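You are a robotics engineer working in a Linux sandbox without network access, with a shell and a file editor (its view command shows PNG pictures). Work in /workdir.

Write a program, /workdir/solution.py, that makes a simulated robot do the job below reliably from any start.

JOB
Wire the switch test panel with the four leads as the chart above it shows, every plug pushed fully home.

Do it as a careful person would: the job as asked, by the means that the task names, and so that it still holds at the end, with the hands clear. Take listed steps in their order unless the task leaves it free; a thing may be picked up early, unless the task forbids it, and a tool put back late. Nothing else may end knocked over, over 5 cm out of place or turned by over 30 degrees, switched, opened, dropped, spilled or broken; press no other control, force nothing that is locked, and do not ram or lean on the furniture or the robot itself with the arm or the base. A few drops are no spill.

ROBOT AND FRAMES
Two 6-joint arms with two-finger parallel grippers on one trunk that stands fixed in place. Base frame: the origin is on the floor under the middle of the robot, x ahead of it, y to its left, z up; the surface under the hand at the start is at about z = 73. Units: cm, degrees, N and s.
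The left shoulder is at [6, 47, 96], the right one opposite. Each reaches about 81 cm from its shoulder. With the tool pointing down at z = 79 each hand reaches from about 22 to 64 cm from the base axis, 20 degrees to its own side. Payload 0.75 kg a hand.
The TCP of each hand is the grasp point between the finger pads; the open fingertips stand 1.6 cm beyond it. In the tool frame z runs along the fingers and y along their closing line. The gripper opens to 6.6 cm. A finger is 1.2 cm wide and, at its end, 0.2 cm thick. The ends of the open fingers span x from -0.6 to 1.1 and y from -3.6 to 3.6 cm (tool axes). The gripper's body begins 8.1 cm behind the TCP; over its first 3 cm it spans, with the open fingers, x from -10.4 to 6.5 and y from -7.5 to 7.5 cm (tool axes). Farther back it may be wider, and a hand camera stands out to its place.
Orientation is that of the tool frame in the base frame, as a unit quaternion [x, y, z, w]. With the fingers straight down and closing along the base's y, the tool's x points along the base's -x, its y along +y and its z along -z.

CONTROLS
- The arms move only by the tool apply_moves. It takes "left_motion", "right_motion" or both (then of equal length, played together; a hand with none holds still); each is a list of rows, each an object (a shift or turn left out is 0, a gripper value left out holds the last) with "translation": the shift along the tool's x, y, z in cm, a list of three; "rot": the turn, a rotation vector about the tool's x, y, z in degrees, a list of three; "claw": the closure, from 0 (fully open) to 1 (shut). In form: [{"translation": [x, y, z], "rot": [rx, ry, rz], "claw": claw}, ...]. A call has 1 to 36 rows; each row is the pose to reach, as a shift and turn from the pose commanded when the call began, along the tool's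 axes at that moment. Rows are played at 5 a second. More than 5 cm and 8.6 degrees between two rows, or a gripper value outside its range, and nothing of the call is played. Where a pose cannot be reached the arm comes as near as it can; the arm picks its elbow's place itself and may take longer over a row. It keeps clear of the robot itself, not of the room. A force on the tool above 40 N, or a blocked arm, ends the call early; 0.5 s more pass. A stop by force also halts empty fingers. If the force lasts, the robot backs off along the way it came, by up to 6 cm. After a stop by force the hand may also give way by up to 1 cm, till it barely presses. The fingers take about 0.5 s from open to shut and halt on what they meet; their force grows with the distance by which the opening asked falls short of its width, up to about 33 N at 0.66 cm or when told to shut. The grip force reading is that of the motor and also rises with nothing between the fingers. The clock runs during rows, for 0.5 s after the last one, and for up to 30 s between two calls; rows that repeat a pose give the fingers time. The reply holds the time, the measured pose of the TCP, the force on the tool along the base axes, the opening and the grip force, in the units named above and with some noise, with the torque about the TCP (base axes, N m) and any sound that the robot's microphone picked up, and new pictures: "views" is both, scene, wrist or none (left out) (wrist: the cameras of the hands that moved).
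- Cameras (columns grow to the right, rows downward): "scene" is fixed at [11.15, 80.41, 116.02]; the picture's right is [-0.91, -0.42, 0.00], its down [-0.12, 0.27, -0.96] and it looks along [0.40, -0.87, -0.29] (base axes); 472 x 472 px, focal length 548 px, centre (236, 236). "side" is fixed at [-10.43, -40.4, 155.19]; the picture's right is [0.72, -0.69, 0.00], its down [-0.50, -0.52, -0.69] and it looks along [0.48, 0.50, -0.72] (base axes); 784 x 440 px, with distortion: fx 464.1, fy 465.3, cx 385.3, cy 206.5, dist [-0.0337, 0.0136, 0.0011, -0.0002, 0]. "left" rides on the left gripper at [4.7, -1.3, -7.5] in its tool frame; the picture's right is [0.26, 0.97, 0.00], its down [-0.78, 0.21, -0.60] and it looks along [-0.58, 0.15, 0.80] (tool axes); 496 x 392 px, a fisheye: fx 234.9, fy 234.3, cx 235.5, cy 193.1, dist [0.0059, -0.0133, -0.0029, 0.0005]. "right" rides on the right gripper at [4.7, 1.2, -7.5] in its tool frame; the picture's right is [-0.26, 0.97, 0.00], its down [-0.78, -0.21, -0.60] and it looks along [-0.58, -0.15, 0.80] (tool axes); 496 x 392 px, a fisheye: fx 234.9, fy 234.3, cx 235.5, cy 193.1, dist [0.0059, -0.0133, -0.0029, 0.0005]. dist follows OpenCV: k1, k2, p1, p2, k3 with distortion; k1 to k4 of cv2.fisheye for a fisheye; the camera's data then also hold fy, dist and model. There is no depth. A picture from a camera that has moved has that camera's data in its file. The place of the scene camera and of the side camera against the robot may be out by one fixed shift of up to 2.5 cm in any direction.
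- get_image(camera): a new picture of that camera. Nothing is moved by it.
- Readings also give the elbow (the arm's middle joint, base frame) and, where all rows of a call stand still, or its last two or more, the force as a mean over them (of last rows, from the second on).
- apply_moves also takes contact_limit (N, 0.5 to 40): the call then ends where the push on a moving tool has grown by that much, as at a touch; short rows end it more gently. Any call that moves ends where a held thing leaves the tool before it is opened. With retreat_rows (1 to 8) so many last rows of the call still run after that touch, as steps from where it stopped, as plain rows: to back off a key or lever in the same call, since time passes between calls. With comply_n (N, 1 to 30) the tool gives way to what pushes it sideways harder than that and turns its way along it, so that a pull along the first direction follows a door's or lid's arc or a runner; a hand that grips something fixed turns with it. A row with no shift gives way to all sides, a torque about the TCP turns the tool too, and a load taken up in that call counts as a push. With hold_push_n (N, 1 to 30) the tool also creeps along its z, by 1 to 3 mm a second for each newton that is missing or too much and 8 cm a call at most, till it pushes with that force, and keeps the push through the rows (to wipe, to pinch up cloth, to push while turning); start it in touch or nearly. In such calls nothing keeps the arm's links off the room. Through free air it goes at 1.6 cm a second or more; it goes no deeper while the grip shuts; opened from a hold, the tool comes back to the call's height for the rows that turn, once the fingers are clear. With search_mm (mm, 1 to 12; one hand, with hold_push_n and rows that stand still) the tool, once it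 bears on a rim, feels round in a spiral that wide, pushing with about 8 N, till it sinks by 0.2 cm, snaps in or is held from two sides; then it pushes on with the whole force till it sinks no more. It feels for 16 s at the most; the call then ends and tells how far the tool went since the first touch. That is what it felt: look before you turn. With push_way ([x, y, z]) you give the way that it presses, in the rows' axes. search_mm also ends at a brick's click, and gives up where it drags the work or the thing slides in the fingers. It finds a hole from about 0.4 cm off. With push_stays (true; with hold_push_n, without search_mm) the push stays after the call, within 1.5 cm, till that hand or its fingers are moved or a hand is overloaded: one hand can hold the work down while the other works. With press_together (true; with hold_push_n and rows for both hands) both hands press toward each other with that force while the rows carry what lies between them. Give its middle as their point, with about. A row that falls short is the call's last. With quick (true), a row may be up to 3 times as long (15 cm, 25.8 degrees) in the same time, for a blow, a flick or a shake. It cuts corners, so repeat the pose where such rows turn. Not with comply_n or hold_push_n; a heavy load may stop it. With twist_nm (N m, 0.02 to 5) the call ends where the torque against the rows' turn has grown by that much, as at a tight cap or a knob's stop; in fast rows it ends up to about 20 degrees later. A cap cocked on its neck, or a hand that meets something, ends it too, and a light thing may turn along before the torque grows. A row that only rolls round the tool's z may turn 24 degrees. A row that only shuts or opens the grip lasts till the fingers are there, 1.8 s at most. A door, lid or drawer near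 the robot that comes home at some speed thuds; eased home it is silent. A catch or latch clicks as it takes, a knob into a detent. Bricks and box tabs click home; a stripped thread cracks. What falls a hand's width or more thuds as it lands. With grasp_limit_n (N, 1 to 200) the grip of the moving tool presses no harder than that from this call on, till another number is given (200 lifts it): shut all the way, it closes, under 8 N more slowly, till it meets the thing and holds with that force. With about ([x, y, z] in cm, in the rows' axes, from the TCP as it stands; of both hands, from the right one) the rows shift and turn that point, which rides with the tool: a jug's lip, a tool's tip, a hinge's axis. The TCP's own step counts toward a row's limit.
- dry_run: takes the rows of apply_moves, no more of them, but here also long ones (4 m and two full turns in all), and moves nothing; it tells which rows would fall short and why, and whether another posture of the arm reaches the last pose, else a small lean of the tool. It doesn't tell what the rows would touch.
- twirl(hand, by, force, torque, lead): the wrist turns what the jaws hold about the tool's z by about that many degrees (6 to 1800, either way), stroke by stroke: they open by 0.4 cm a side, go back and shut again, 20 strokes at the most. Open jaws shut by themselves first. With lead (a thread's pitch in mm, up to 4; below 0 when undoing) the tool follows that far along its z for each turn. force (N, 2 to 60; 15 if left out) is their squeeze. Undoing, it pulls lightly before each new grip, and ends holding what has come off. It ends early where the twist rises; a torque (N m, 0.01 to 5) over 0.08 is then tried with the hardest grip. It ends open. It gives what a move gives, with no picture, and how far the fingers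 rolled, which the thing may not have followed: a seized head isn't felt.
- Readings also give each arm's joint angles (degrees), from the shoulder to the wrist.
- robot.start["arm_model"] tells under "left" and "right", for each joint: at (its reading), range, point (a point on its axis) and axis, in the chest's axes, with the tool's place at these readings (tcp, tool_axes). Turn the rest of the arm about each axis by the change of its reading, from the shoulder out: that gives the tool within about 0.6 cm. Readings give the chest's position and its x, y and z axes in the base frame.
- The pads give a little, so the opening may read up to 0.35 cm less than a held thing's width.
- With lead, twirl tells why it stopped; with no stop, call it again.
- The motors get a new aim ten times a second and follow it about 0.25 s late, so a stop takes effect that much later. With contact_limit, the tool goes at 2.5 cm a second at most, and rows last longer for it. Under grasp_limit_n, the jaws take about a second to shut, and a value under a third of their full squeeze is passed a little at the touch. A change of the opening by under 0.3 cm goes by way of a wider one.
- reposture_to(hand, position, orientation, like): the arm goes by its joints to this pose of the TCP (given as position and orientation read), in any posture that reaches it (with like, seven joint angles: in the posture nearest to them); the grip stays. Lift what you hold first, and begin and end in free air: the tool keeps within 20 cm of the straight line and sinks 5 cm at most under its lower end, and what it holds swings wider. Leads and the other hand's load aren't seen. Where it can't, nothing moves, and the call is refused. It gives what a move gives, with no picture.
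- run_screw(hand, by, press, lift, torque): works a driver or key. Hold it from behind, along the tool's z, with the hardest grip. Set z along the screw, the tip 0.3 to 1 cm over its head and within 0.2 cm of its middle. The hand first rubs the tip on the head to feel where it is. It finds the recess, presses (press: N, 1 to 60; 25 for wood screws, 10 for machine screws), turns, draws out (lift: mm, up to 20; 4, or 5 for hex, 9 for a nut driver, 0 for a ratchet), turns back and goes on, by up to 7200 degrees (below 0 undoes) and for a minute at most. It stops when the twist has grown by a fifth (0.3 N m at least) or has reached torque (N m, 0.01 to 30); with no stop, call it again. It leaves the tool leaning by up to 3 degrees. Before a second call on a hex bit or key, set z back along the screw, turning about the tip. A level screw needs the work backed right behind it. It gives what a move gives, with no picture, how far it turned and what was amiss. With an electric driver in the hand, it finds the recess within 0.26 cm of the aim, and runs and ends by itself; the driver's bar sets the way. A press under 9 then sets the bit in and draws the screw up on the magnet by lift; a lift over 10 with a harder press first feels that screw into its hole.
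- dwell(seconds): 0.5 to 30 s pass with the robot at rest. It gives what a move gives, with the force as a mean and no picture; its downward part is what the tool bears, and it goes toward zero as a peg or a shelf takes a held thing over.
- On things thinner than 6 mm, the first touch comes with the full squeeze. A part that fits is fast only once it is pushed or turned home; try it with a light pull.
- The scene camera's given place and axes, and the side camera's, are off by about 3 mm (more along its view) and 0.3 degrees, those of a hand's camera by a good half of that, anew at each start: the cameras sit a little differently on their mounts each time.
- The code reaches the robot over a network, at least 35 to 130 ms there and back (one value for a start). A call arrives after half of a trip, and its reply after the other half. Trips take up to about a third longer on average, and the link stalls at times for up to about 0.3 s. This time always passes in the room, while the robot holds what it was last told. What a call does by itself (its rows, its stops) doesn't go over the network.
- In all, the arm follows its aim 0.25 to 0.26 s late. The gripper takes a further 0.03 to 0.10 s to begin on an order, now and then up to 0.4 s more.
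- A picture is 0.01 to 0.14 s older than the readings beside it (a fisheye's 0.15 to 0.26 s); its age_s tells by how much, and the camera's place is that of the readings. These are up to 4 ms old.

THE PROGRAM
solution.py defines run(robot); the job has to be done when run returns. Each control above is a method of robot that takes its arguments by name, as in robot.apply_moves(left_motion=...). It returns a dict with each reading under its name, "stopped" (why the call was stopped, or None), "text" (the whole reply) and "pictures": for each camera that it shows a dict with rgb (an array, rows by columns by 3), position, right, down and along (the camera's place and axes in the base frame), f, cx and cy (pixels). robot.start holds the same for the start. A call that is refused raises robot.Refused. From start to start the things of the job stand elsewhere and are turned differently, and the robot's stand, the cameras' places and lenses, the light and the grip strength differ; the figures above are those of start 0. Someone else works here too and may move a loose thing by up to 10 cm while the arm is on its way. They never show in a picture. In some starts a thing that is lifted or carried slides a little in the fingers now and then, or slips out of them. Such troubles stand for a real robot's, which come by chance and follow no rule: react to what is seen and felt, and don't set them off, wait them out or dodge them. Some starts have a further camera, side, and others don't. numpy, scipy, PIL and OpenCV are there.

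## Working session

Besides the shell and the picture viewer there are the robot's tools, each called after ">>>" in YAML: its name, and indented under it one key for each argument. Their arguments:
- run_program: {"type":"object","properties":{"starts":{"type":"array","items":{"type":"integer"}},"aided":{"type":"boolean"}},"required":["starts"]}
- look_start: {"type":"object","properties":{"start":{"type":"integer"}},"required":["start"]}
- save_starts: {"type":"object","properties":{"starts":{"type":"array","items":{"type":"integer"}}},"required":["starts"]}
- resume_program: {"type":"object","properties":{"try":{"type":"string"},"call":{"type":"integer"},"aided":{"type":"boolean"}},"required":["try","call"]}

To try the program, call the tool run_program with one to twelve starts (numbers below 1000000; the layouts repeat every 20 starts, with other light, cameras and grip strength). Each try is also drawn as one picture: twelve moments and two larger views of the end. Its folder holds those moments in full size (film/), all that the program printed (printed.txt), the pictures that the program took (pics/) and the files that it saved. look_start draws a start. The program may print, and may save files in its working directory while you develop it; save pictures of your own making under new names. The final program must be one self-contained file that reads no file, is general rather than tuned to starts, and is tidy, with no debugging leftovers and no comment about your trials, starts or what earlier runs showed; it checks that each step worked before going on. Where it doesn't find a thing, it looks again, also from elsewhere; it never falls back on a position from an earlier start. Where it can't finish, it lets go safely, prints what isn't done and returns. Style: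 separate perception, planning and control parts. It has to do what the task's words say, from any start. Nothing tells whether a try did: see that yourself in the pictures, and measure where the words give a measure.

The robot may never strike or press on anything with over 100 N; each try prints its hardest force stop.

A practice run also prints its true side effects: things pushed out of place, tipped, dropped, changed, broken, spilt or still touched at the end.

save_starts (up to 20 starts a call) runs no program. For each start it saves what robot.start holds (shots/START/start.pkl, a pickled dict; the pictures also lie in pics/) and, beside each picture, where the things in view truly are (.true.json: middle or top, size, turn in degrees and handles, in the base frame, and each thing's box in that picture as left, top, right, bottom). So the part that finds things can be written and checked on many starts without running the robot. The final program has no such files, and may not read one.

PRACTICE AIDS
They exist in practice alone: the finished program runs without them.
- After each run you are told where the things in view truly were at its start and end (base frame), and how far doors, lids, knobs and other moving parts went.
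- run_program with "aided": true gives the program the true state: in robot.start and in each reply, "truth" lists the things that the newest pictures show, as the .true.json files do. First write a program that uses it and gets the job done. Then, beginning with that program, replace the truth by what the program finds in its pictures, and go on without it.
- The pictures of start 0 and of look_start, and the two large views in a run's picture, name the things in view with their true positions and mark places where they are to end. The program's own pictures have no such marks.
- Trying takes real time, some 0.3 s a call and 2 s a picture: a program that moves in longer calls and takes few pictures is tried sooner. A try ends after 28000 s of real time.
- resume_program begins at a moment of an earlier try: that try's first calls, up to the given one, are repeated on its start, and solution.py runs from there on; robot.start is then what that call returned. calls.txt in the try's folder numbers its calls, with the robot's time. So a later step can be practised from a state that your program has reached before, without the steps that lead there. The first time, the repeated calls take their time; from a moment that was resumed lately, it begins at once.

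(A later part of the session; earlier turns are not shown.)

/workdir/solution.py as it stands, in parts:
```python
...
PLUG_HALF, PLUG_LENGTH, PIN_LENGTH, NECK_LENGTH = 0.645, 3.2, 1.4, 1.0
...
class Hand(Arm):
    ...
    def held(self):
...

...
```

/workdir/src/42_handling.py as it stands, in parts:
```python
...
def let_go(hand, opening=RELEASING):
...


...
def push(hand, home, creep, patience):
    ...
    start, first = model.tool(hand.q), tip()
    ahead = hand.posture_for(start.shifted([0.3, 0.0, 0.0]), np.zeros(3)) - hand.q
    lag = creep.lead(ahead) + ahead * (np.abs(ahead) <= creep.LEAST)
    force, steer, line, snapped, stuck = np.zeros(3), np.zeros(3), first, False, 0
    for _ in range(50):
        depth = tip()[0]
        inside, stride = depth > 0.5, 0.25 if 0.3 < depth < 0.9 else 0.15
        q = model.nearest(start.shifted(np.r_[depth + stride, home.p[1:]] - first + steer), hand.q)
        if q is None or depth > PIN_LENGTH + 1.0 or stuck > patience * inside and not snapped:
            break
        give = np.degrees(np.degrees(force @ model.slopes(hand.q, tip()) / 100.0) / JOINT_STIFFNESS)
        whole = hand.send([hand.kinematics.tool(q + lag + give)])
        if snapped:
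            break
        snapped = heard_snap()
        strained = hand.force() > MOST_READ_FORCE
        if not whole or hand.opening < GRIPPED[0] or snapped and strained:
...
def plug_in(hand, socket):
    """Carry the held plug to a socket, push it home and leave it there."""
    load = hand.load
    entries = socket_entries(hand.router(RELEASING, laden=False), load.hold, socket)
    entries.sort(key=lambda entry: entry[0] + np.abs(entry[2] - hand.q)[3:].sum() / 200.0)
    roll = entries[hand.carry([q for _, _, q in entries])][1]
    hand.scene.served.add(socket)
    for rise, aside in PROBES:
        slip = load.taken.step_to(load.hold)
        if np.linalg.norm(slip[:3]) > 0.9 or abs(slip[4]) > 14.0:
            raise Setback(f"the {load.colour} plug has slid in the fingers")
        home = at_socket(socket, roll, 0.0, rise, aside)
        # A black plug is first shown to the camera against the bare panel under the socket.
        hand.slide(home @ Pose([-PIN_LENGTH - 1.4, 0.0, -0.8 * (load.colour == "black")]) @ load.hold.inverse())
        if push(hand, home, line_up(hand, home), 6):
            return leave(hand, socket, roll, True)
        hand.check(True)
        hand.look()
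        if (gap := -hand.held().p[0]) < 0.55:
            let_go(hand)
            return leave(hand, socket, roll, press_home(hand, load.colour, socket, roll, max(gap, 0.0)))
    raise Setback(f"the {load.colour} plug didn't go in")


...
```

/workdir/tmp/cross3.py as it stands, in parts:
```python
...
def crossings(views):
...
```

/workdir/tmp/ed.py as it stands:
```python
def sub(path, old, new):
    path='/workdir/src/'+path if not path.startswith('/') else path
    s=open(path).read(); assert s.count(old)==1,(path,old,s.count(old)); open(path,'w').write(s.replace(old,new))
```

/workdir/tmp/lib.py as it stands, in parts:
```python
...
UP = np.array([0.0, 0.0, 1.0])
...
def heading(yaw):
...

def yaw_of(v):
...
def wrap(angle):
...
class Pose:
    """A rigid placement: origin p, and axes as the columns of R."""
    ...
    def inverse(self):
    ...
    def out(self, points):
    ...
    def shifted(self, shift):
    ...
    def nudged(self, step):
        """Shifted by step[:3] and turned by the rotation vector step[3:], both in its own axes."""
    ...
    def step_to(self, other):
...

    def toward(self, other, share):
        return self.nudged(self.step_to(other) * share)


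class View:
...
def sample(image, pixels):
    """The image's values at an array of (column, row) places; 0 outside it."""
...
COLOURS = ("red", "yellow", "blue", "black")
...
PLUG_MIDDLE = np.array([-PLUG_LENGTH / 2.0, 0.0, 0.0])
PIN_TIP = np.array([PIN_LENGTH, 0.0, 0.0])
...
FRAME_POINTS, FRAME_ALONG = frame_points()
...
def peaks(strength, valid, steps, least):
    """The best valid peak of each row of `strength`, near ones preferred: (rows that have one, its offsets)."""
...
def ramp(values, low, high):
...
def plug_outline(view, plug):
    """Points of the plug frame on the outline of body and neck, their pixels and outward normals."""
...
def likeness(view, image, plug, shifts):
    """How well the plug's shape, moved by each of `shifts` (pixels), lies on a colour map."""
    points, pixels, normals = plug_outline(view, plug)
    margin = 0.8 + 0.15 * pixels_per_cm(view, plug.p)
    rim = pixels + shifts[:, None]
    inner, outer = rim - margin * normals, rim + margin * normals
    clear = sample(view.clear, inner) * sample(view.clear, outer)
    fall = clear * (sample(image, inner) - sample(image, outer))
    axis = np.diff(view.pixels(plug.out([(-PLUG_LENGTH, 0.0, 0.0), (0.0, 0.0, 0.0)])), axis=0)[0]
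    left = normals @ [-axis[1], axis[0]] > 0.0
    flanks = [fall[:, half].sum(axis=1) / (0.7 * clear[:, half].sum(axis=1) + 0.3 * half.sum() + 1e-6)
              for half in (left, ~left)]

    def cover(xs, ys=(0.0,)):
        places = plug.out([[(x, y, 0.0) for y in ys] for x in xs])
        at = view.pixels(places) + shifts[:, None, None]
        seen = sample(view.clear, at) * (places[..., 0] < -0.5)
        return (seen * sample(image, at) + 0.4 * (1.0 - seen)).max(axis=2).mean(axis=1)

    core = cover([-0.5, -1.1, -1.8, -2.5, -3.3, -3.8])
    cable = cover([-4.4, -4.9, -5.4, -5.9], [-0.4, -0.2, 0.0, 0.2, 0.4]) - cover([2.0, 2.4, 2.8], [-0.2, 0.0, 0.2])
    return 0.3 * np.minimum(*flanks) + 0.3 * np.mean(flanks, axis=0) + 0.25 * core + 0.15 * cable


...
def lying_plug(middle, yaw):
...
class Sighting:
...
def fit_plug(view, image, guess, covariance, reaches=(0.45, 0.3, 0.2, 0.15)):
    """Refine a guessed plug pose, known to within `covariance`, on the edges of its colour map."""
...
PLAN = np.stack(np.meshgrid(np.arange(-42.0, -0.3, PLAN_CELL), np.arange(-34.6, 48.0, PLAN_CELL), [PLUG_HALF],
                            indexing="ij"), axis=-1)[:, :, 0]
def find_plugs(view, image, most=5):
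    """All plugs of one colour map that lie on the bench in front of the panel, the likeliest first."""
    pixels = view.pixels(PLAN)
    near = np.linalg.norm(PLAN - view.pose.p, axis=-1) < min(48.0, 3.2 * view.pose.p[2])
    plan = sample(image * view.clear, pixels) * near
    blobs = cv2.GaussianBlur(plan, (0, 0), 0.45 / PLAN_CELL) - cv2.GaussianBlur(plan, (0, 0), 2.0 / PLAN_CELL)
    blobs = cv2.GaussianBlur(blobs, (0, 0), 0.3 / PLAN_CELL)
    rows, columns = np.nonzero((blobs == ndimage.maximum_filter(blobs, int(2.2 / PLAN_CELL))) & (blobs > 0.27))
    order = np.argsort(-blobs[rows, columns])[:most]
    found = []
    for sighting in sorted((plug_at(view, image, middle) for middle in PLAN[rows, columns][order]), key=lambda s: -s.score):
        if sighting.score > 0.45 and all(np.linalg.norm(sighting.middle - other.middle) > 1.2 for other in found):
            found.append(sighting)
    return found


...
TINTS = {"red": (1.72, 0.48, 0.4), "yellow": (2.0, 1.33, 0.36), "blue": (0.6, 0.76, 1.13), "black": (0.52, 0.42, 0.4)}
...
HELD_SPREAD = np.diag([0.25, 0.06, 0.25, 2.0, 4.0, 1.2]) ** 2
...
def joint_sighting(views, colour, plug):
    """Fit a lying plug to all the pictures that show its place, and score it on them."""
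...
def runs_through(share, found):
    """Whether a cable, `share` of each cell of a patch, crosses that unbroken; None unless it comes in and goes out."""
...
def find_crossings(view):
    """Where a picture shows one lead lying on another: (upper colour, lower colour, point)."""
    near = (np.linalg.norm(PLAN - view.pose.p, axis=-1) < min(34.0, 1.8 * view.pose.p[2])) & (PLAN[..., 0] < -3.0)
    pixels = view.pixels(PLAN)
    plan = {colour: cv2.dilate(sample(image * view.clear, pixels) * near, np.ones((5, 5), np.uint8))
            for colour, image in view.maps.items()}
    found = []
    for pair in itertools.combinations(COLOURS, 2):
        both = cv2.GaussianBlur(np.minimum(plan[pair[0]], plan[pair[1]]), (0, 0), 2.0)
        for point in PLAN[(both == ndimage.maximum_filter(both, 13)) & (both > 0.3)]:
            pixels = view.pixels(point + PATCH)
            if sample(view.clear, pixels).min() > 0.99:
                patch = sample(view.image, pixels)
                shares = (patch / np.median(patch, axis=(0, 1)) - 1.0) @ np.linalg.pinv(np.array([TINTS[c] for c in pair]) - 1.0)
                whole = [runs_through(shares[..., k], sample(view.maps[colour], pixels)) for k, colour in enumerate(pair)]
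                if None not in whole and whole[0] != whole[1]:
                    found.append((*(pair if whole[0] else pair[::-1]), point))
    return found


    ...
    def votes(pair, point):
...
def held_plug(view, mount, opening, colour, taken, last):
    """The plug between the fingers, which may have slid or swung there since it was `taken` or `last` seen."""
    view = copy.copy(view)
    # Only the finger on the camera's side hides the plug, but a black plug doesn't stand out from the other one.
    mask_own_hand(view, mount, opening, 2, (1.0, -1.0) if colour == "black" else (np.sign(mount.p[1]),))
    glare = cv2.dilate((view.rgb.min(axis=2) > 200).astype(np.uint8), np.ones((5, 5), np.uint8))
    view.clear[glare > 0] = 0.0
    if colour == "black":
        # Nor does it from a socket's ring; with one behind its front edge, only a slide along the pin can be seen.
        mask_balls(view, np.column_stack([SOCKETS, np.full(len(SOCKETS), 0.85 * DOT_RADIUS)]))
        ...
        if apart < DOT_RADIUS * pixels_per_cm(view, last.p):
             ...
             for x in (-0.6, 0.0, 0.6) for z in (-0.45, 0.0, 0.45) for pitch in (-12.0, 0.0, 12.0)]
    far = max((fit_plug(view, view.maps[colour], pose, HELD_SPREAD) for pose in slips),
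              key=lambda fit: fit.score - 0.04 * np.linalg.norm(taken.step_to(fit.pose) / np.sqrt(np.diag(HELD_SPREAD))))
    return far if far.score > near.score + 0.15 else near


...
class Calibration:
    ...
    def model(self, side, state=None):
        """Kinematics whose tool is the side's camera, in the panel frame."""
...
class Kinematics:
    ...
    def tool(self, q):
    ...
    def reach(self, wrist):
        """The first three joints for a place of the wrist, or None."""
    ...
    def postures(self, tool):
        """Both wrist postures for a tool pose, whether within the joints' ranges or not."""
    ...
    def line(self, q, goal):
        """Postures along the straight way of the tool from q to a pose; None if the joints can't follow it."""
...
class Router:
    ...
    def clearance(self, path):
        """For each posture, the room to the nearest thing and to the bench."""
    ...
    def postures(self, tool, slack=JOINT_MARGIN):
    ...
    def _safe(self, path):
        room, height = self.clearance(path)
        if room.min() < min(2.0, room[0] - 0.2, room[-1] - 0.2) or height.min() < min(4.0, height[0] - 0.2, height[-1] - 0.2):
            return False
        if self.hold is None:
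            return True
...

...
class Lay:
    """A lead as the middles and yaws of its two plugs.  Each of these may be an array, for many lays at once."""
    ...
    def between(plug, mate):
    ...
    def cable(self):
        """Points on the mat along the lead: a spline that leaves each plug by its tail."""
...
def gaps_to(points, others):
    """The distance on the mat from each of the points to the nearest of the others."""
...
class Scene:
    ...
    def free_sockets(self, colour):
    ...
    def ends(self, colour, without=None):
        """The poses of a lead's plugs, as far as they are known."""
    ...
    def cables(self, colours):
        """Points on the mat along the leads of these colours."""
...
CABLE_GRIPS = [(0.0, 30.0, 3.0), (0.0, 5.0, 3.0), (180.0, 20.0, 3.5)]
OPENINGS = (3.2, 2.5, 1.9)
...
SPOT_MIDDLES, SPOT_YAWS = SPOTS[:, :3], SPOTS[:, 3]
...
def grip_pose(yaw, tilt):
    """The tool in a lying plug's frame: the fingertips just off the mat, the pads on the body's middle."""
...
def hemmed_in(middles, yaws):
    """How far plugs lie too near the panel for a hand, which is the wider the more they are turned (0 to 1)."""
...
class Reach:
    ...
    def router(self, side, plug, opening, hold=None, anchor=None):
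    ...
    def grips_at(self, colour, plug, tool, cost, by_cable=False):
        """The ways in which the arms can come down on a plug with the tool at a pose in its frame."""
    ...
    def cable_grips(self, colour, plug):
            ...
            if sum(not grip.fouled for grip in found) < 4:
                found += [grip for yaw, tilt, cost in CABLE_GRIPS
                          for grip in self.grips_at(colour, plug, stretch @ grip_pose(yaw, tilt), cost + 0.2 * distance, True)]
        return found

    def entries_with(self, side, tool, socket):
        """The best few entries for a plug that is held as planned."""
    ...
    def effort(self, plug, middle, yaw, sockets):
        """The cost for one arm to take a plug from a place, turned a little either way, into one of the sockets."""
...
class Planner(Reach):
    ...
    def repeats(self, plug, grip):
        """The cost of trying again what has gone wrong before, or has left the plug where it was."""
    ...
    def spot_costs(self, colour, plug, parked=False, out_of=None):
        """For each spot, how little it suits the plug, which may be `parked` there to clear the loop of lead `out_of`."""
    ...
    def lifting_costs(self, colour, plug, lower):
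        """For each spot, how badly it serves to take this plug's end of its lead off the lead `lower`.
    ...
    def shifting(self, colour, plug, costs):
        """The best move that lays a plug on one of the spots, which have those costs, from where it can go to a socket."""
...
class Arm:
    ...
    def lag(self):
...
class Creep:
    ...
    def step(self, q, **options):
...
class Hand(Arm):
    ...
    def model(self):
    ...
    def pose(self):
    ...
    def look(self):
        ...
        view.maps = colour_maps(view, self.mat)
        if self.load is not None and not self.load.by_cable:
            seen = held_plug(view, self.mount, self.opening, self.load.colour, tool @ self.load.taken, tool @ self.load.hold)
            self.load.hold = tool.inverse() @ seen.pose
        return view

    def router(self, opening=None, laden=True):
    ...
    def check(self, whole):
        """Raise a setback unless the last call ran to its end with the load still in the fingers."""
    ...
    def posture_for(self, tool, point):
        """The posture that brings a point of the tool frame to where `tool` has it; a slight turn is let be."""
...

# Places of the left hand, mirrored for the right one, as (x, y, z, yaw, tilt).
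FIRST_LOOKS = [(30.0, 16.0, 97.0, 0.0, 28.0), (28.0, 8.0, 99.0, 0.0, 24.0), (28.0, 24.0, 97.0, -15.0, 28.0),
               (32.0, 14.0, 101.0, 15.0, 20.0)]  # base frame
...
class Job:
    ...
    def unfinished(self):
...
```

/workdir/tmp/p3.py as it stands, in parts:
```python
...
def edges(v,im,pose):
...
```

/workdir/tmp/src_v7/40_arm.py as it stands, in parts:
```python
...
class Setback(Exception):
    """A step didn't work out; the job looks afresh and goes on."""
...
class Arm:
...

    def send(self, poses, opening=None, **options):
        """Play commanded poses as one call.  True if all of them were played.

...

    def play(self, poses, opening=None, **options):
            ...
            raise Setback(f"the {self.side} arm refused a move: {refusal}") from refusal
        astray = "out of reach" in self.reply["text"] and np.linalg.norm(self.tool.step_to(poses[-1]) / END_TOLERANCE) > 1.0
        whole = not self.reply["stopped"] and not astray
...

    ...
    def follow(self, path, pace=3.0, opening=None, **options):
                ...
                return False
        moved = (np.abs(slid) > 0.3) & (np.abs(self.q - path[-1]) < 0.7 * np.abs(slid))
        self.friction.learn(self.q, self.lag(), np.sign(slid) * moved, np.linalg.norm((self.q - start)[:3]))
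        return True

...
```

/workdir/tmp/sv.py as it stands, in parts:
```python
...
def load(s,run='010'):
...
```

```bash
cd /workdir/tmp; python3 - <<'E'
from ed import sub
sub('42_handling.py','depth > PIN_LENGTH + 1.0 or','depth > PIN_LENGTH + 0.7 or')
sub('42_handling.py','''        if (gap := -hand.held().p[0]) < 0.55:
            let_go(hand)''','''        gap = -hand.held().p[0]
        if gap < -0.45:
            raise Setback(f"the {load.colour} plug has swung in the fingers")
        if gap < 0.55:
            let_go(hand)''')
sub('40_arm.py','''        moved = (np.abs(slid) > 0.3) & (np.abs(self.q - path[-1]) < 0.7 * np.abs(slid))
''','''        moved = (np.abs(slid) > 0.3) & (np.abs(self.q - path[-1]) < 0.7 * np.abs(slid)) & (not self.fell_short())
''')
sub('40_arm.py','''        astray = "out of reach" in self.reply["text"] and np''','''        astray = self.fell_short() and np''')
sub('40_arm.py','''    def send(self, poses,''','''    def fell_short(self):
        return "out of reach" in self.reply["text"]

    def send(self, poses,''')
E
cd ..; ./build.sh; python3 - <<'E'
import ast,re,collections
src=open('/workdir/solution.py').read(); t=ast.parse(src)
words=collections.Counter(re.findall(r'[A-Za-z_][A-Za-z_0-9]*',src))
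defs=set()
for n in ast.walk(t):
    if isinstance(n,(ast.FunctionDef,ast.ClassDef)): defs.add(n.name)
    if isinstance(n,ast.Name) and isinstance(n.ctx,ast.Store): defs.add(n.id)
    if isinstance(n,ast.Attribute) and isinstance(n.ctx,ast.Store): defs.add(n.attr)
    if isinstance(n,ast.alias): defs.add(n.asname or n.name)
loads=collections.Counter()
for n in ast.walk(t):
    if isinstance(n,ast.Name) and isinstance(n.ctx,ast.Load): loads[n.id]+=1
    if isinstance(n,ast.Attribute) and isinstance(n.ctx,ast.Load): loads[n.attr]+=1
print('never read:',[d for d in defs if not loads[d]])
for f in ast.walk(t):
    if isinstance(f,ast.FunctionDef):
        used={n.id for n in ast.walk(f) if isinstance(n,ast.Name) and isinstance(n.ctx,ast.Load)}
        st={n.id for n in ast.walk(f) if isinstance(n,ast.Name) and isinstance(n.ctx,ast.Store)}|{a.arg for a in f.args.args}
        un=st-used-{'_','self'}
        if un: print(f.name,un)
print(max(map(len,src.split('\n'))), sum(len(l)>130 for l in src.split('\n')), sum(len(l)>120 for l in src.split('\n')), len(src.split('\n')))
print(re.findall(r'.*(?:open\(|print\(|truth|pickle).*',src))
E
cat src/30_kinematics.py
```

```text
never read: ['_', 'toward', '__matmul__', 'run']
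likeness {'points'}
141 10 53 2469
['            print(f"Trying again: {setback}.")', '                print(f"Trying again: {setback}.")', '                print(f"Trying again: {setback}.")', '        print(f"Stopped: {setback}.")', '    print("Not done: " + "; ".join(job.unfinished()) if job.unfinished() else "All four leads are plugged in as the chart shows.")']
# ======================================================================================
# Planning: the arms' joints
# ======================================================================================

USED_JOINTS = [0, 1, 3, 4, 5, 6]
JOINT_MARGIN = 5.0


class Kinematics:
    """Swivel, shoulder, elbow and a three-axis wrist, sized from the robot's own arm model.

    As made it gives the poses that the robot reads; `placed` makes one for true poses in the panel frame.
    """

    def __init__(self, model, chest):
        point, at = np.array(model["point"]), np.array(model["at"])
        self.shoulder = point[1] + chest
        self.way = np.sign(model["axis"][0][2])
        upper = point[3] - point[1]
        self.upper = np.linalg.norm(upper)
        self.crank = np.degrees(np.arccos(upper[2] / self.upper)) - at[1]
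        self.fore = np.linalg.norm(point[5] - point[3])
        self.hand = np.linalg.norm(model["tcp"] - point[5])
        self.low, self.high = np.array(model["range"])[USED_JOINTS].T
        self.base, self.offsets, self.tip = Pose(), np.zeros(6), Pose()

    def placed(self, base, offsets, tip):
        other = copy.copy(self)
        other.base, other.offsets, other.tip = base, offsets, tip
        return other

    def links(self, q):
        """Elbow, wrist and the tool's pose."""
        q = q + self.offsets
        swivel = about_z(self.way * q[0])
        forearm = swivel @ about_y(q[1] + q[2])
        axes = forearm @ about_z(self.way * q[3]) @ about_y(q[4]) @ about_z(self.way * q[5])
        elbow = self.shoulder + self.upper * (swivel @ about_y(q[1] + self.crank))[:, 2]
        wrist = elbow + self.fore * forearm[:, 2]
        return self.base.out(elbow), self.base.out(wrist), self.base @ Pose(wrist + self.hand * axes[:, 2], axes) @ self.tip

    def tool(self, q):
        return self.links(q)[2]

    def slopes(self, q, point):
        """How a point that rides with the tool moves, in cm per degree of each joint."""
        own = self.tool(q).into(point)
        return np.array([(self.tool(q + 1e-3 * e).out(own) - point) / 1e-3 for e in np.eye(6)]).T

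    def reach(self, wrist):
        """The first three joints for a place of the wrist, or None."""
        v = self.base.into(wrist) - self.shoulder
        d = np.linalg.norm(v)
        if not 10.0 < d < self.upper + self.fore - 0.05:
            return None
        lean = np.degrees(np.arccos(v[2] / d))
        up = np.degrees(np.arccos((self.upper ** 2 + d ** 2 - self.fore ** 2) / (2.0 * self.upper * d)))
        down = np.degrees(np.arccos((self.fore ** 2 + d ** 2 - self.upper ** 2) / (2.0 * self.fore * d)))
        return np.array([self.way * yaw_of(v), lean - up - self.crank, up + down + self.crank]) - self.offsets[:3]

    def postures(self, tool):
        """Both wrist postures for a tool pose, whether within the joints' ranges or not."""
        flange = tool @ self.tip.inverse()
        arm = self.reach(flange.p - self.hand * flange.R[:, 2])
        if arm is None:
            return []
        swivel, shoulder, elbow = arm + self.offsets[:3]
        m = (self.base.R @ about_z(self.way * swivel) @ about_y(shoulder + elbow)).T @ flange.R
        roll, spin = self.way * yaw_of(m[:, 2]), self.way * yaw_of([-m[2, 0], m[2, 1]])
        bend = np.degrees(np.arccos(np.clip(m[2, 2], -1.0, 1.0)))
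        return [np.r_[arm, wrap(np.array(wrist) - self.offsets[3:])]
                for wrist in ([roll, bend, spin], [roll + 180.0, -bend, spin + 180.0])]

    def nearest(self, tool, q):
        """The posture for a tool pose that continues from q, or None."""
        options = [q + wrap(other - q) for other in self.postures(tool)]
        return min(options, key=lambda other: np.abs(other - q).sum(), default=None)

    def slack(self, q):
        """Degrees to the nearest end of a joint's range; a nearly straight elbow counts as an end."""
        return min((q - self.low).min(), (self.high - q).min(), q[2] - self.crank - 15.0)

    def line(self, q, goal):
        """Postures along the straight way of the tool from q to a pose; None if the joints can't follow it."""
        start = self.tool(q)
        step = start.step_to(goal)
        count = int(max(np.linalg.norm(step[:3]) / 1.0, np.linalg.norm(step[3:]) / 2.5)) + 1
        path = [q]
        for share in np.arange(1, count + 1) / count:
            nxt = self.nearest(start.nudged(step * share), path[-1])
            if nxt is None or self.slack(nxt) < min(1.5, self.slack(q)) or np.abs(nxt - path[-1]).max() > 25.0:
                return None
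            path.append(nxt)
        return path[1:]

    def swing(self, q, goal):
        """Postures from q to the posture `goal`: the wrist goes straight while its joints turn evenly."""
        a, b = self.links(q)[1], self.links(goal)[1]
        count = int(max(np.linalg.norm(b - a) / 1.0, np.abs(goal - q).max() / 3.0)) + 1
        arms = [self.reach(a + (b - a) * k / count) for k in range(1, count + 1)]
        if any(arm is None for arm in arms):
            return None
        return [np.r_[arm, (q + (goal - q) * k / count)[3:]] for k, arm in enumerate(arms, 1)]
```

```bash
cd /workdir; awk 'length>120{print FILENAME":"FNR": "$0}' src/*.py
```

```text
src/20_panel.py:90:     """Sockets and chart dots within `reach` of where `pose` puts them: (indices, pixels, shares seen, number missed)."""
src/20_panel.py:149:     rows, offsets = peaks(depth, on_face & (np.abs(tone[:, :-10] - tone[:, 10:]) < 0.1 + depth) & (depth < 0.7), steps, 0.035)
src/20_panel.py:150:     return FRAME_POINTS[rows], middle[rows] + offsets[:, None] * normal[rows], normal[rows], int(on_face[:, len(steps) // 2].sum())
src/21_plugs.py:193:     for sighting in sorted((plug_at(view, image, middle) for middle in PLAN[rows, columns][order]), key=lambda s: -s.score):
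src/22_survey.py:7: INKS = {"red": (-0.15, -1.25, -1.25), "yellow": (0.05, -0.1, -1.25), "blue": (-1.2, -0.75, -0.1), "black": (-1.4, -1.35, -1.3)}
src/22_survey.py:70:             if all(np.linalg.norm(seed.middle - other.middle) > 0.5 or abs(wrap(seed.yaw - other.yaw)) > 15.0 for other in seeds):
src/22_survey.py:72:     trials = found + [joint_sighting(views, colour, lying_plug(seed.middle + shift * heading(seed.yaw), seed.yaw + flip))
src/22_survey.py:125:         shown = {colour: sample(cv2.dilate(image, np.ones((3, 3), np.uint8)), pixels) for colour, image in view.maps.items()}
src/22_survey.py:160:                 shares = (patch / np.median(patch, axis=(0, 1)) - 1.0) @ np.linalg.pinv(np.array([TINTS[c] for c in pair]) - 1.0)
src/22_survey.py:161:                 whole = [runs_through(shares[..., k], sample(view.maps[colour], pixels)) for k, colour in enumerate(pair)]
src/22_survey.py:174:     return [(upper, lower, point) for upper, lower, point in found if votes((upper, lower), point) > votes((lower, upper), point)]
src/22_survey.py:214:               key=lambda fit: fit.score - 0.04 * np.linalg.norm(taken.step_to(fit.pose) / np.sqrt(np.diag(HELD_SPREAD))))
src/30_kinematics.py:40:         return self.base.out(elbow), self.base.out(wrist), self.base @ Pose(wrist + self.hand * axes[:, 2], axes) @ self.tip
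src/31_room.py:20:                        (0.25, 1.2, -2.8, 1.6), (-0.6, 1.8, -4.7, 1.7), (1.1, 1.8, -4.7, 1.7)]) + [0.0, opening / 2.0, 0.0, 0.0]
src/31_room.py:82:         if room.min() < min(2.0, room[0] - 0.2, room[-1] - 0.2) or height.min() < min(4.0, height[0] - 0.2, height[-1] - 0.2):
src/31_room.py:94:         smooth = line is not None and np.abs(line[-1] - b).max() < 1.0 and np.abs(np.diff([a] + line, axis=0)).max() < 9.0
src/31_room.py:98:         return swing if swing is not None and min(map(self.model.slack, swing)) > 0.5 and self._safe([a] + swing) else None
src/32_moves.py:7: SPLINE = np.array([((1 - t) ** 3, 3 * t * (1 - t) ** 2, 3 * t ** 2 * (1 - t), t ** 3) for t in np.linspace(0.0, 1.0, 16)])
src/32_moves.py:47:         (middle, mate_middle), (yaw, mate_yaw) = np.broadcast_arrays(middle, self.mate_middle), np.broadcast_arrays(yaw, self.mate_yaw)
src/32_moves.py:63:         corners = [self.middle, self.middle - reach * heading(self.yaw), self.mate_middle - reach * heading(self.mate_yaw), self.mate_middle]
src/32_moves.py:73:     """What is known of the leads: their sockets, which of these are filled, where the loose plugs lie, and the crossings.
src/32_moves.py:101:             points += [Lay.between(*ends).cable()[0]] if len(ends) == 2 else [end.out([PLUG_MIDDLE])[:, :2] for end in ends]
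src/32_moves.py:112:         balls += [placed_balls(plug.pose, PLUG_BALLS) for plugs in self.loose.values() for plug in plugs if plug is not without]
src/32_moves.py:130: CARRYING_GRIPS = PUSHING_GRIPS + [(0.0, 18.0, 0.6), (0.0, 0.0, 0.8), (180.0, 0.0, 1.5), (180.0, 20.0, 1.5), (180.0, 40.0, 1.5)]
src/32_moves.py:140: FINGER_SWEEP = np.array(list(itertools.product(np.arange(-0.4, 1.3, 0.4), np.linspace(-0.5, 0.5, 11), np.arange(-4.0, 1.5, 0.35))))
src/32_moves.py:188:     return np.linalg.norm(SPOT_MIDDLES - plug.out(PLUG_MIDDLE), axis=1) + np.abs(wrap(SPOT_YAWS - yaw_of(plug.R[:, 0]))) / 10.0
src/32_moves.py:244:         rises = [8.0 * UP + back * pose.R[:, 2] * [1.0, 1.0, 0.0] for back in (-4.5, 0.0)] + [np.array([-4.0, 0.0, 5.0])]
src/32_moves.py:251:                     if all(option.fouled and option.opening > OPENINGS[narrow] for option in options) and router.clearance([q])[0][0] > 0.25:
src/32_moves.py:270:                           for grip in self.grips_at(colour, plug, stretch @ grip_pose(yaw, tilt), cost + 0.2 * distance, True)]
src/32_moves.py:285:             cost += min((entry[0] for socket in sockets for entry in self.entries_with(side, tool, socket)), default=np.inf)
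src/32_moves.py:325:             costs += 0.15 * drag + 2.5 * ramp(drag, 0.5, 4.0) * ramp(gaps_to(track, scene.cables(others)), 4.0, 2.0).max(axis=0)
src/32_moves.py:326:             costs += 3.0 * ramp(np.abs(after.mate_yaw), 70.0, 160.0) + 2.0 * hemmed_in(after.mate_middle, after.mate_yaw)
src/32_moves.py:352:         return cost[0] + 0.5 * self.effort(mate, after.mate_middle[0], after.mate_yaw[0], [sum(self.scene.wiring[colour]) - socket])
src/32_moves.py:363:         costs += (0.03 if parked else 0.12) * np.maximum(np.abs([after.middle[:, 1], after.mate_middle[:, 1]] - goal) - 6.0, 0.0).sum(axis=0)
src/32_moves.py:378:                         cost = lead + grip.cost + self.repeats(plug, grip) + entry + np.abs(q - grip.hover)[3:].sum() / 200.0
src/32_moves.py:384:         """For each spot, how little it suits the plug, which may be `parked` there to clear the loop of lead `out_of`."""
src/32_moves.py:412:         pin, shares = min(pins, key=lambda point: np.linalg.norm(point - plug.middle)), np.linspace(0.0, 1.0, 20)[:, None, None]
src/32_moves.py:420:         """The best move that lays a plug on one of the spots, which have those costs, from where it can go to a socket."""
src/32_moves.py:426:         drawn = 0.3 * np.maximum(np.linalg.norm(SPOT_MIDDLES - plug.middle, axis=1) - 9.0, 0.0) + np.abs(wrap(SPOT_YAWS - plug.yaw)) / 60.0
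src/32_moves.py:447:         """Whether a plug of the lead `other` lies under this lead's loop, or near it where only its cable can be taken."""
src/32_moves.py:456:                  for other in COLOURS if other != colour for plug in self.scene.loose[other] if self.blocks(colour, other, plug)]
src/32_moves.py:464:         """The move that lifts a loose end off this lead, or out of a weave with it; the end nearest to its crossing first."""
src/32_moves.py:470:                 options += [(min(gaps), upper, lower, plug) for plug in scene.loose[upper] if plug.pose is ends[np.argmin(gaps)]]
src/32_moves.py:472:             move = self.shifting(upper, plug, self.spot_costs(upper, plug, True) + self.lifting_costs(upper, plug, lower))
src/32_moves.py:488:                 if tries[other] < 4 and (move := self.shifting(other, plug, self.spot_costs(other, plug, True, colour))):
src/32_moves.py:493:             shifts = filter(None, [self.shifting(colour, plug, self.spot_costs(colour, plug)) for plug in scene.loose[colour]])
src/40_arm.py:162:         return np.where(np.abs(change) > self.LEAST, self.edges[(change > 0.0).astype(int), np.arange(6)], self.arm.lag() - change)
src/41_hand.py:71:             seen = held_plug(view, self.mount, self.opening, self.load.colour, tool @ self.load.taken, tool @ self.load.hold)
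src/42_handling.py:79:     ways = [router.model.line(q, tool.shifted((3.5 if hand.load.by_cable else 5.0) * UP)) for q in router.postures(tool, 2.0)]
src/42_handling.py:97:         hand.check(creep.step(hand.posture_for(tool, hand.load.hold.out(PIN_TIP)), **({"views": "wrist"} if fresh else {})))
src/50_job.py:10: MORE_POSTS = [(-19.0, 3.0, 15.0, -15.0, 25.0), (-17.0, 19.0, 16.0, 0.0, 8.0), (-18.0, 33.0, 18.0, 0.0, 10.0)]  # panel frame
src/50_job.py:192:         return ([f"{len(scene.free_sockets(colour))} {colour} plug(s) not plugged in" for colour in COLOURS if scene.free_sockets(colour)]
src/50_job.py:203:     print("Not done: " + "; ".join(job.unfinished()) if job.unfinished() else "All four leads are plugged in as the chart shows.")
```

```bash
cd /workdir/tmp; cp lib.py lib_prewrap.py; python3 - <<'E'
from ed import sub
# pure line breaks and docstrings
sub('20_panel.py','"""Sockets and chart dots within `reach` of where `pose` puts them: (indices, pixels, shares seen, number missed)."""','"""Sockets and chart dots within `reach` of where `pose` puts them: (indices, pixels, shares seen, misses)."""')
sub('20_panel.py','''    rows, offsets = peaks(depth, on_face & (np.abs(tone[:, :-10] - tone[:, 10:]) < 0.1 + depth) & (depth < 0.7), steps, 0.035)
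    return FRAME_POINTS[rows], middle[rows] + offsets[:, None] * normal[rows], normal[rows], int(on_face[:, len(steps) // 2].sum())
''','''    thin = (np.abs(tone[:, :-10] - tone[:, 10:]) < 0.1 + depth) & (depth < 0.7)
    rows, offsets = peaks(depth, on_face & thin, steps, 0.035)
    sought = int(on_face[:, len(steps) // 2].sum())
    return FRAME_POINTS[rows], middle[rows] + offsets[:, None] * normal[rows], normal[rows], sought
''')
sub('21_plugs.py','''    found = []
    for sighting in sorted((plug_at(view, image, middle) for middle in PLAN[rows, columns][order]), key=lambda s: -s.score):
''','''    sightings, found = [plug_at(view, image, middle) for middle in PLAN[rows, columns][order]], []
    for sighting in sorted(sightings, key=lambda sighting: -sighting.score):
''')
sub('21_plugs.py','''    points, pixels, normals = plug_outline(view, plug)
    margin''','''    _, pixels, normals = plug_outline(view, plug)
    margin''')
sub('22_survey.py','"yellow": (0.05, -0.1, -1.25), "blue": (-1.2, -0.75, -0.1), "black": (-1.4, -1.35, -1.3)}\n\n','"yellow": (0.05, -0.1, -1.25),\n        "blue": (-1.2, -0.75, -0.1), "black": (-1.4, -1.35, -1.3)}\n')
sub('22_survey.py','abs(wrap(seed.yaw - other.yaw)) > 15.0 for other in seeds):','abs(wrap(seed.yaw - other.yaw)) > 15.0\n                   for other in seeds):')
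sub('22_survey.py','''    trials = found + [joint_sighting(views, colour, lying_plug(seed.middle + shift * heading(seed.yaw), seed.yaw + flip))
                      for seed in seeds for flip, shift in ((0.0, 0.0), (180.0, -0.4))]
''','''    guesses = [lying_plug(seed.middle + shift * heading(seed.yaw), seed.yaw + flip)
               for seed in seeds for flip, shift in ((0.0, 0.0), (180.0, -0.4))]
    trials = found + [joint_sighting(views, colour, guess) for guess in guesses]
''')
sub('22_survey.py','np.ones((3, 3), np.uint8)), pixels) for colour, image in view.maps.items()}','np.ones((3, 3), np.uint8)), pixels)\n                 for colour, image in view.maps.items()}')
sub('22_survey.py','''                shares = (patch / np.median(patch, axis=(0, 1)) - 1.0) @ np.linalg.pinv(np.array([TINTS[c] for c in pair]) - 1.0)
                whole = [runs_through(shares[..., k], sample(view.maps[colour], pixels)) for k, colour in enumerate(pair)]
''','''                shares = (patch / np.median(patch, axis=(0, 1)) - 1.0) @ unmixing
                whole = [runs_through(shares[..., k], sample(view.maps[pair[k]], pixels)) for k in (0, 1)]
''')
sub('22_survey.py','''        both = cv2.GaussianBlur(np.minimum(plan''','''        unmixing = np.linalg.pinv(np.array([TINTS[colour] for colour in pair]) - 1.0)
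        both = cv2.GaussianBlur(np.minimum(plan''')
sub('22_survey.py','for upper, lower, point in found if votes((upper, lower)','for upper, lower, point in found\n            if votes((upper, lower)')
sub('22_survey.py','''    far = max((fit_plug(view, view.maps[colour], pose, HELD_SPREAD) for pose in slips),
              key=lambda fit: fit.score - 0.04 * np.linalg.norm(taken.step_to(fit.pose) / np.sqrt(np.diag(HELD_SPREAD))))
''','''    usual = np.sqrt(np.diag(HELD_SPREAD))
    far = max((fit_plug(view, view.maps[colour], pose, HELD_SPREAD) for pose in slips),
              key=lambda fit: fit.score - 0.04 * np.linalg.norm(taken.step_to(fit.pose) / usual))
''')
sub('30_kinematics.py','''        return self.base.out(elbow), self.base.out(wrist), self.base @ Pose(wrist + self.hand * axes[:, 2], axes) @ self.tip
''','''        flange = Pose(wrist + self.hand * axes[:, 2], axes)
        return self.base.out(elbow), self.base.out(wrist), self.base @ flange @ self.tip
''')
sub('31_room.py','''(1.1, 1.8, -4.7, 1.7)]) + [0.0, opening / 2.0, 0.0, 0.0]
''','''(1.1, 1.8, -4.7, 1.7)])
    finger[:, 1] += opening / 2.0
''')
sub('31_room.py','''        room, height = self.clearance(path)
        if room.min() < min(2.0, room[0] - 0.2, room[-1] - 0.2) or height.min() < min(4.0, height[0] - 0.2, height[-1] - 0.2):
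            return False
''','''        for gaps, wanted in zip(self.clearance(path), (2.0, 4.0)):
            if gaps.min() < min(wanted, gaps[0] - 0.2, gaps[-1] - 0.2):
                return False
''')
sub('31_room.py','''        smooth = line is not None and np.abs(line[-1] - b).max() < 1.0 and np.abs(np.diff([a] + line, axis=0)).max() < 9.0
        if smooth and self._safe([a] + line):
''','''        arrives = line is not None and np.abs(line[-1] - b).max() < 1.0
        if arrives and np.abs(np.diff([a] + line, axis=0)).max() < 9.0 and self._safe([a] + line):
''')
sub('31_room.py','''        return swing if swing is not None and min(map(self.model.slack, swing)) > 0.5 and self._safe([a] + swing) else None
''','''        in_range = swing is not None and min(map(self.model.slack, swing)) > 0.5
        return swing if in_range and self._safe([a] + swing) else None
''')
f='32_moves.py'
sub(f,'t ** 3) for t in np.linspace','t ** 3)\n                   for t in np.linspace')
sub(f,'''        (middle, mate_middle), (yaw, mate_yaw) = np.broadcast_arrays(middle, self.mate_middle), np.broadcast_arrays(yaw, self.mate_yaw)
''','''        middle, mate_middle = np.broadcast_arrays(middle, self.mate_middle)
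        yaw, mate_yaw = np.broadcast_arrays(yaw, self.mate_yaw)
''')
sub(f,'heading(self.yaw), self.mate_middle - reach','heading(self.yaw),\n                   self.mate_middle - reach')
sub(f,'"""What is known of the leads: their sockets, which of these are filled, where the loose plugs lie, and the crossings.','"""What is known of the leads: their sockets, which are filled, where the loose plugs lie, and the crossings.')
sub(f,'''            points += [Lay.between(*ends).cable()[0]] if len(ends) == 2 else [end.out([PLUG_MIDDLE])[:, :2] for end in ends]
''','''            if len(ends) == 2:
                points.append(Lay.between(*ends).cable()[0])
            else:
                points += [end.out([PLUG_MIDDLE])[:, :2] for end in ends]
''')
sub(f,'PLUG_BALLS) for plugs in self.loose.values()','PLUG_BALLS)\n                  for plugs in self.loose.values()')
sub(f,'(0.0, 0.0, 0.8), (180.0, 0.0, 1.5),','(0.0, 0.0, 0.8),\n                                  (180.0, 0.0, 1.5),')
sub(f,'np.linspace(-0.5, 0.5, 11), np.arange(-4.0','np.linspace(-0.5, 0.5, 11),\n                                               np.arange(-4.0')
sub(f,'''    return np.linalg.norm(SPOT_MIDDLES - plug.out(PLUG_MIDDLE), axis=1) + np.abs(wrap(SPOT_YAWS - yaw_of(plug.R[:, 0]))) / 10.0
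''','''    turned = np.abs(wrap(SPOT_YAWS - yaw_of(plug.R[:, 0])))
    return np.linalg.norm(SPOT_MIDDLES - plug.out(PLUG_MIDDLE), axis=1) + turned / 10.0
''')
sub(f,'''        rises = [8.0 * UP + back * pose.R[:, 2] * [1.0, 1.0, 0.0] for back in (-4.5, 0.0)] + [np.array([-4.0, 0.0, 5.0])]
''','''        rises = [8.0 * UP - 4.5 * pose.R[:, 2] * [1.0, 1.0, 0.0], 8.0 * UP, np.array([-4.0, 0.0, 5.0])]
''')
sub(f,'''                    if all(option.fouled and option.opening > OPENINGS[narrow] for option in options) and router.clearance([q])[0][0] > 0.25:
''','''                    needed = all(option.fouled and option.opening > OPENINGS[narrow] for option in options)
                    if needed and router.clearance([q])[0][0] > 0.25:
''')
sub(f,'''                found += [grip for yaw, tilt, cost in CABLE_GRIPS
                          for grip in self.grips_at(colour, plug, stretch @ grip_pose(yaw, tilt), cost + 0.2 * distance, True)]
''','''                for yaw, tilt, cost in CABLE_GRIPS:
                    found += self.grips_at(colour, plug, stretch @ grip_pose(yaw, tilt), cost + 0.2 * distance, True)
''')
sub(f,'''            cost += min((entry[0] for socket in sockets for entry in self.entries_with(side, tool, socket)), default=np.inf)
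''','''            entries = [entry for socket in sockets for entry in self.entries_with(side, tool, socket)]
            cost += min((entry[0] for entry in entries), default=np.inf)
''')
sub(f,'''            costs += 0.15 * drag + 2.5 * ramp(drag, 0.5, 4.0) * ramp(gaps_to(track, scene.cables(others)), 4.0, 2.0).max(axis=0)
            costs += 3.0 * ramp(np.abs(after.mate_yaw), 70.0, 160.0) + 2.0 * hemmed_in(after.mate_middle, after.mate_yaw)
''','''            snagged = ramp(gaps_to(track, scene.cables(others)), 4.0, 2.0).max(axis=0)
            costs += 0.15 * drag + 2.5 * ramp(drag, 0.5, 4.0) * snagged
            costs += 3.0 * ramp(np.abs(after.mate_yaw), 70.0, 160.0)
            costs += 2.0 * hemmed_in(after.mate_middle, after.mate_yaw)
''')
sub(f,'''        return cost[0] + 0.5 * self.effort(mate, after.mate_middle[0], after.mate_yaw[0], [sum(self.scene.wiring[colour]) - socket])
''','''        other_socket = sum(self.scene.wiring[colour]) - socket
        return cost[0] + 0.5 * self.effort(mate, after.mate_middle[0], after.mate_yaw[0], [other_socket])
''')
sub(f,'''        costs += (0.03 if parked else 0.12) * np.maximum(np.abs([after.middle[:, 1], after.mate_middle[:, 1]] - goal) - 6.0, 0.0).sum(axis=0)
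''','''        astray = np.maximum(np.abs([after.middle[:, 1], after.mate_middle[:, 1]] - goal) - 6.0, 0.0).sum(axis=0)
        costs += (0.03 if parked else 0.12) * astray
''')
sub(f,'''                        cost = lead + grip.cost + self.repeats(plug, grip) + entry + np.abs(q - grip.hover)[3:].sum() / 200.0
''','''                        wrist = np.abs(q - grip.hover)[3:].sum() / 200.0
                        cost = lead + grip.cost + self.repeats(plug, grip) + entry + wrist
''')
sub(f,'"""For each spot, how little it suits the plug, which may be `parked` there to clear the loop of lead `out_of`."""','"""For each spot, how little it suits the plug, which may be `parked` to clear the loop of lead `out_of`."""')
sub(f,'''        pin, shares = min(pins, key=lambda point: np.linalg.norm(point - plug.middle)), np.linspace(0.0, 1.0, 20)[:, None, None]
''','''        pin = min(pins, key=lambda point: np.linalg.norm(point - plug.middle))
        shares = np.linspace(0.0, 1.0, 20)[:, None, None]
''')
sub(f,'"""The best move that lays a plug on one of the spots, which have those costs, from where it can go to a socket."""','"""The best move that lays a plug on a spot from where it can go to a socket; the spots have those costs."""')
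sub(f,'''- 9.0, 0.0) + np.abs(wrap(SPOT_YAWS - plug.yaw)) / 60.0
''','''- 9.0, 0.0)
        drawn += np.abs(wrap(SPOT_YAWS - plug.yaw)) / 60.0
''')
sub(f,'''"""Whether a plug of the lead `other` lies under this lead's loop, or near it where only its cable can be taken."""''','''"""Whether a plug of the lead `other` lies under this lead's loop, or near it and out of the fingers' reach."""''')
sub(f,'for other in COLOURS if other != colour for plug in self.scene.loose[other] if self.blocks','for other in COLOURS if other != colour\n                 for plug in self.scene.loose[other] if self.blocks')
sub(f,'"""The move that lifts a loose end off this lead, or out of a weave with it; the end nearest to its crossing first."""','"""The move that lifts a loose end off this lead or out of a weave with it; that nearest a crossing first."""')
sub(f,'''                options += [(min(gaps), upper, lower, plug) for plug in scene.loose[upper] if plug.pose is ends[np.argmin(gaps)]]
''','''                nearest = ends[np.argmin(gaps)]
                options += [(min(gaps), upper, lower, plug) for plug in scene.loose[upper] if plug.pose is nearest]
''')
sub(f,'''            move = self.shifting(upper, plug, self.spot_costs(upper, plug, True) + self.lifting_costs(upper, plug, lower))
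''','''            costs = self.spot_costs(upper, plug, True) + self.lifting_costs(upper, plug, lower)
            move = self.shifting(upper, plug, costs)
''')
sub(f,'''                if tries[other] < 4 and (move := self.shifting(other, plug, self.spot_costs(other, plug, True, colour))):
                    return move
''','''                if tries[other] < 4:
                    if move := self.shifting(other, plug, self.spot_costs(other, plug, True, colour)):
                        return move
''')
sub(f,'''            shifts = filter(None, [self.shifting(colour, plug, self.spot_costs(colour, plug)) for plug in scene.loose[colour]])
            if move := min(shifts, key''','''            shifts = [self.shifting(colour, plug, self.spot_costs(colour, plug)) for plug in scene.loose[colour]]
            if move := min(filter(None, shifts), key''')
sub('40_arm.py','''        return np.where(np.abs(change) > self.LEAST, self.edges[(change > 0.0).astype(int), np.arange(6)], self.arm.lag() - change)
''','''        sliding = self.edges[(change > 0.0).astype(int), np.arange(6)]
        return np.where(np.abs(change) > self.LEAST, sliding, self.arm.lag() - change)
''')
sub('41_hand.py','''        if self.load is not None and not self.load.by_cable:
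            seen = held_plug(view, self.mount, self.opening, self.load.colour, tool @ self.load.taken, tool @ self.load.hold)
            self.load.hold = tool.inverse() @ seen.pose
''','''        if (load := self.load) is not None and not load.by_cable:
            seen = held_plug(view, self.mount, self.opening, load.colour, tool @ load.taken, tool @ load.hold)
            load.hold = tool.inverse() @ seen.pose
''')
sub('42_handling.py','''    ways = [router.model.line(q, tool.shifted((3.5 if hand.load.by_cable else 5.0) * UP)) for q in router.postures(tool, 2.0)]
''','''    above = tool.shifted((3.5 if hand.load.by_cable else 5.0) * UP)
    ways = [router.model.line(q, above) for q in router.postures(tool, 2.0)]
''')
sub('42_handling.py','''        hand.check(creep.step(hand.posture_for(tool, hand.load.hold.out(PIN_TIP)), **({"views": "wrist"} if fresh else {})))
''','''        q = hand.posture_for(tool, hand.load.hold.out(PIN_TIP))
        hand.check(creep.step(q, **({"views": "wrist"} if fresh else {})))
''')
sub('50_job.py','''# Places of the left hand, mirrored for the right one, as (x, y, z, yaw, tilt).
''','''# Places of the left hand, mirrored for the right one, as (x, y, z, yaw, tilt).  The posts are in the panel frame,
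# the others in the base frame.
''')
import re
p='/workdir/src/50_job.py'; s=open(p).read(); s=re.sub(r'  # (base|panel) frame','',s); open(p,'w').write(s)
sub('50_job.py','''        return ([f"{len(scene.free_sockets(colour))} {colour} plug(s) not plugged in" for colour in COLOURS if scene.free_sockets(colour)]
''','''        counts = {colour: len(scene.free_sockets(colour)) for colour in COLOURS}
        return ([f"{count} {colour} plug(s) not plugged in" for colour, count in counts.items() if count]
''')
sub('50_job.py','''    print("Not done: " + "; ".join(job.unfinished()) if job.unfinished() else "All four leads are plugged in as the chart shows.")
''','''    unfinished = job.unfinished()
    print("Not done: " + "; ".join(unfinished) if unfinished else "All four leads are plugged in as the chart shows.")
''')
sub('10_geometry.py','''
    def toward(self, other, share):
        return self.nudged(self.step_to(other) * share)
''','')
E
cd ..; ./build.sh; awk 'length>120{print FILENAME":"FNR": "$0}' src/*.py; wc -l solution.py; cat tmp/rp2.py | head -40; ls tmp/*.py
```

```text
2505 solution.py
from rp import *
from firsts2 import picture,pix,COL
ims=[]; S=1.55
for a in sys.argv[1:]:
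    run,n=a.split(':'); L=logof(run); sc,models=restore(run,int(n),L); P=Planner(models,sc,[])
    t=time.time(); w=P.wanted_move(); m=P.uncovering(w.colour); print(a,'wanted',desc(w),'\n      ->',desc(m),round(time.time()-t,1),flush=True)
    im=picture(L,[e for e in L[:int(n)] if 'scene' in e][-1],S,a)
    for mv in (m,):
        if mv is not None and mv.spot is not None:
            lay=Lay.between(mv.spot,sc.ends(mv.colour,without=mv.plug)[0])
            cv2.polylines(im,[np.array([pix(p,S) for p in lay.cable()[0]])],False,(255,255,255),1)
            cv2.line(im,pix(mv.spot.p,S),pix(mv.spot.out([-3.2,0,0]),S),(255,255,255),3)
            cv2.arrowedLine(im,pix(mv.plug.middle,S),pix(mv.spot.out(PLUG_MIDDLE),S),(0,255,0),1)
    ims.append(im)
grid(ims,3,'z.png',1.0)
tmp/ba.py
tmp/base1.py
tmp/c1.py
tmp/c2.py
tmp/cam0.py
tmp/cf.py
tmp/cf2.py
tmp/cm.py
tmp/cov.py
tmp/cross.py
tmp/cross2.py
tmp/cross3.py
tmp/d1.py
tmp/d2.py
tmp/d3.py
tmp/d4.py
tmp/dev.py
tmp/drift.py
tmp/ds.py
tmp/e10.py
tmp/e11.py
tmp/e12.py
tmp/e3.py
tmp/e4.py
tmp/e4base.py
tmp/e5.py
tmp/e6.py
tmp/e7.py
tmp/e8.py
tmp/ed.py
tmp/em.py
tmp/ends.py
tmp/exp_stop.py
tmp/f69.py
tmp/fc.py
tmp/ff.py
tmp/firsts.py
tmp/firsts2.py
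tmp/fm.py
tmp/foul.py
tmp/fp.py
tmp/ft.py
tmp/g1.py
tmp/gp.py
tmp/gp2.py
tmp/h1.py
tmp/hook.py
tmp/hy1.py
tmp/hy2.py
tmp/hy3.py
tmp/id.py
tmp/ih.py
tmp/ih2.py
tmp/ih3.py
tmp/k1.py
tmp/k2.py
tmp/k3.py
tmp/k4.py
tmp/kin.py
tmp/lay.py
tmp/lay2.py
tmp/lib.py
tmp/lib_018.py
tmp/lib_prewrap.py
tmp/mont.py
tmp/ms.py
tmp/ov.py
tmp/p1.py
tmp/p2.py
tmp/p3.py
tmp/p4.py
tmp/p5.py
tmp/pl.py
tmp/pl2.py
tmp/pl3.py
tmp/ps.py
tmp/pu.py
tmp/r1.py
tmp/r2.py
tmp/reach.py
tmp/rp.py
tmp/rp2.py
tmp/seq.py
tmp/sh.py
tmp/show.py
tmp/sim.py
tmp/solution_018.py
tmp/sv.py
tmp/sv1.py
tmp/sv2.py
tmp/sv3.py
tmp/t1.py
tmp/t2.py
tmp/t3.py
tmp/th.py
tmp/tints.py
tmp/tr.py
tmp/v1.py
tmp/v2.py
tmp/v3.py
tmp/v4.py
tmp/v5.py
tmp/z1.py
tmp/zc.py
```

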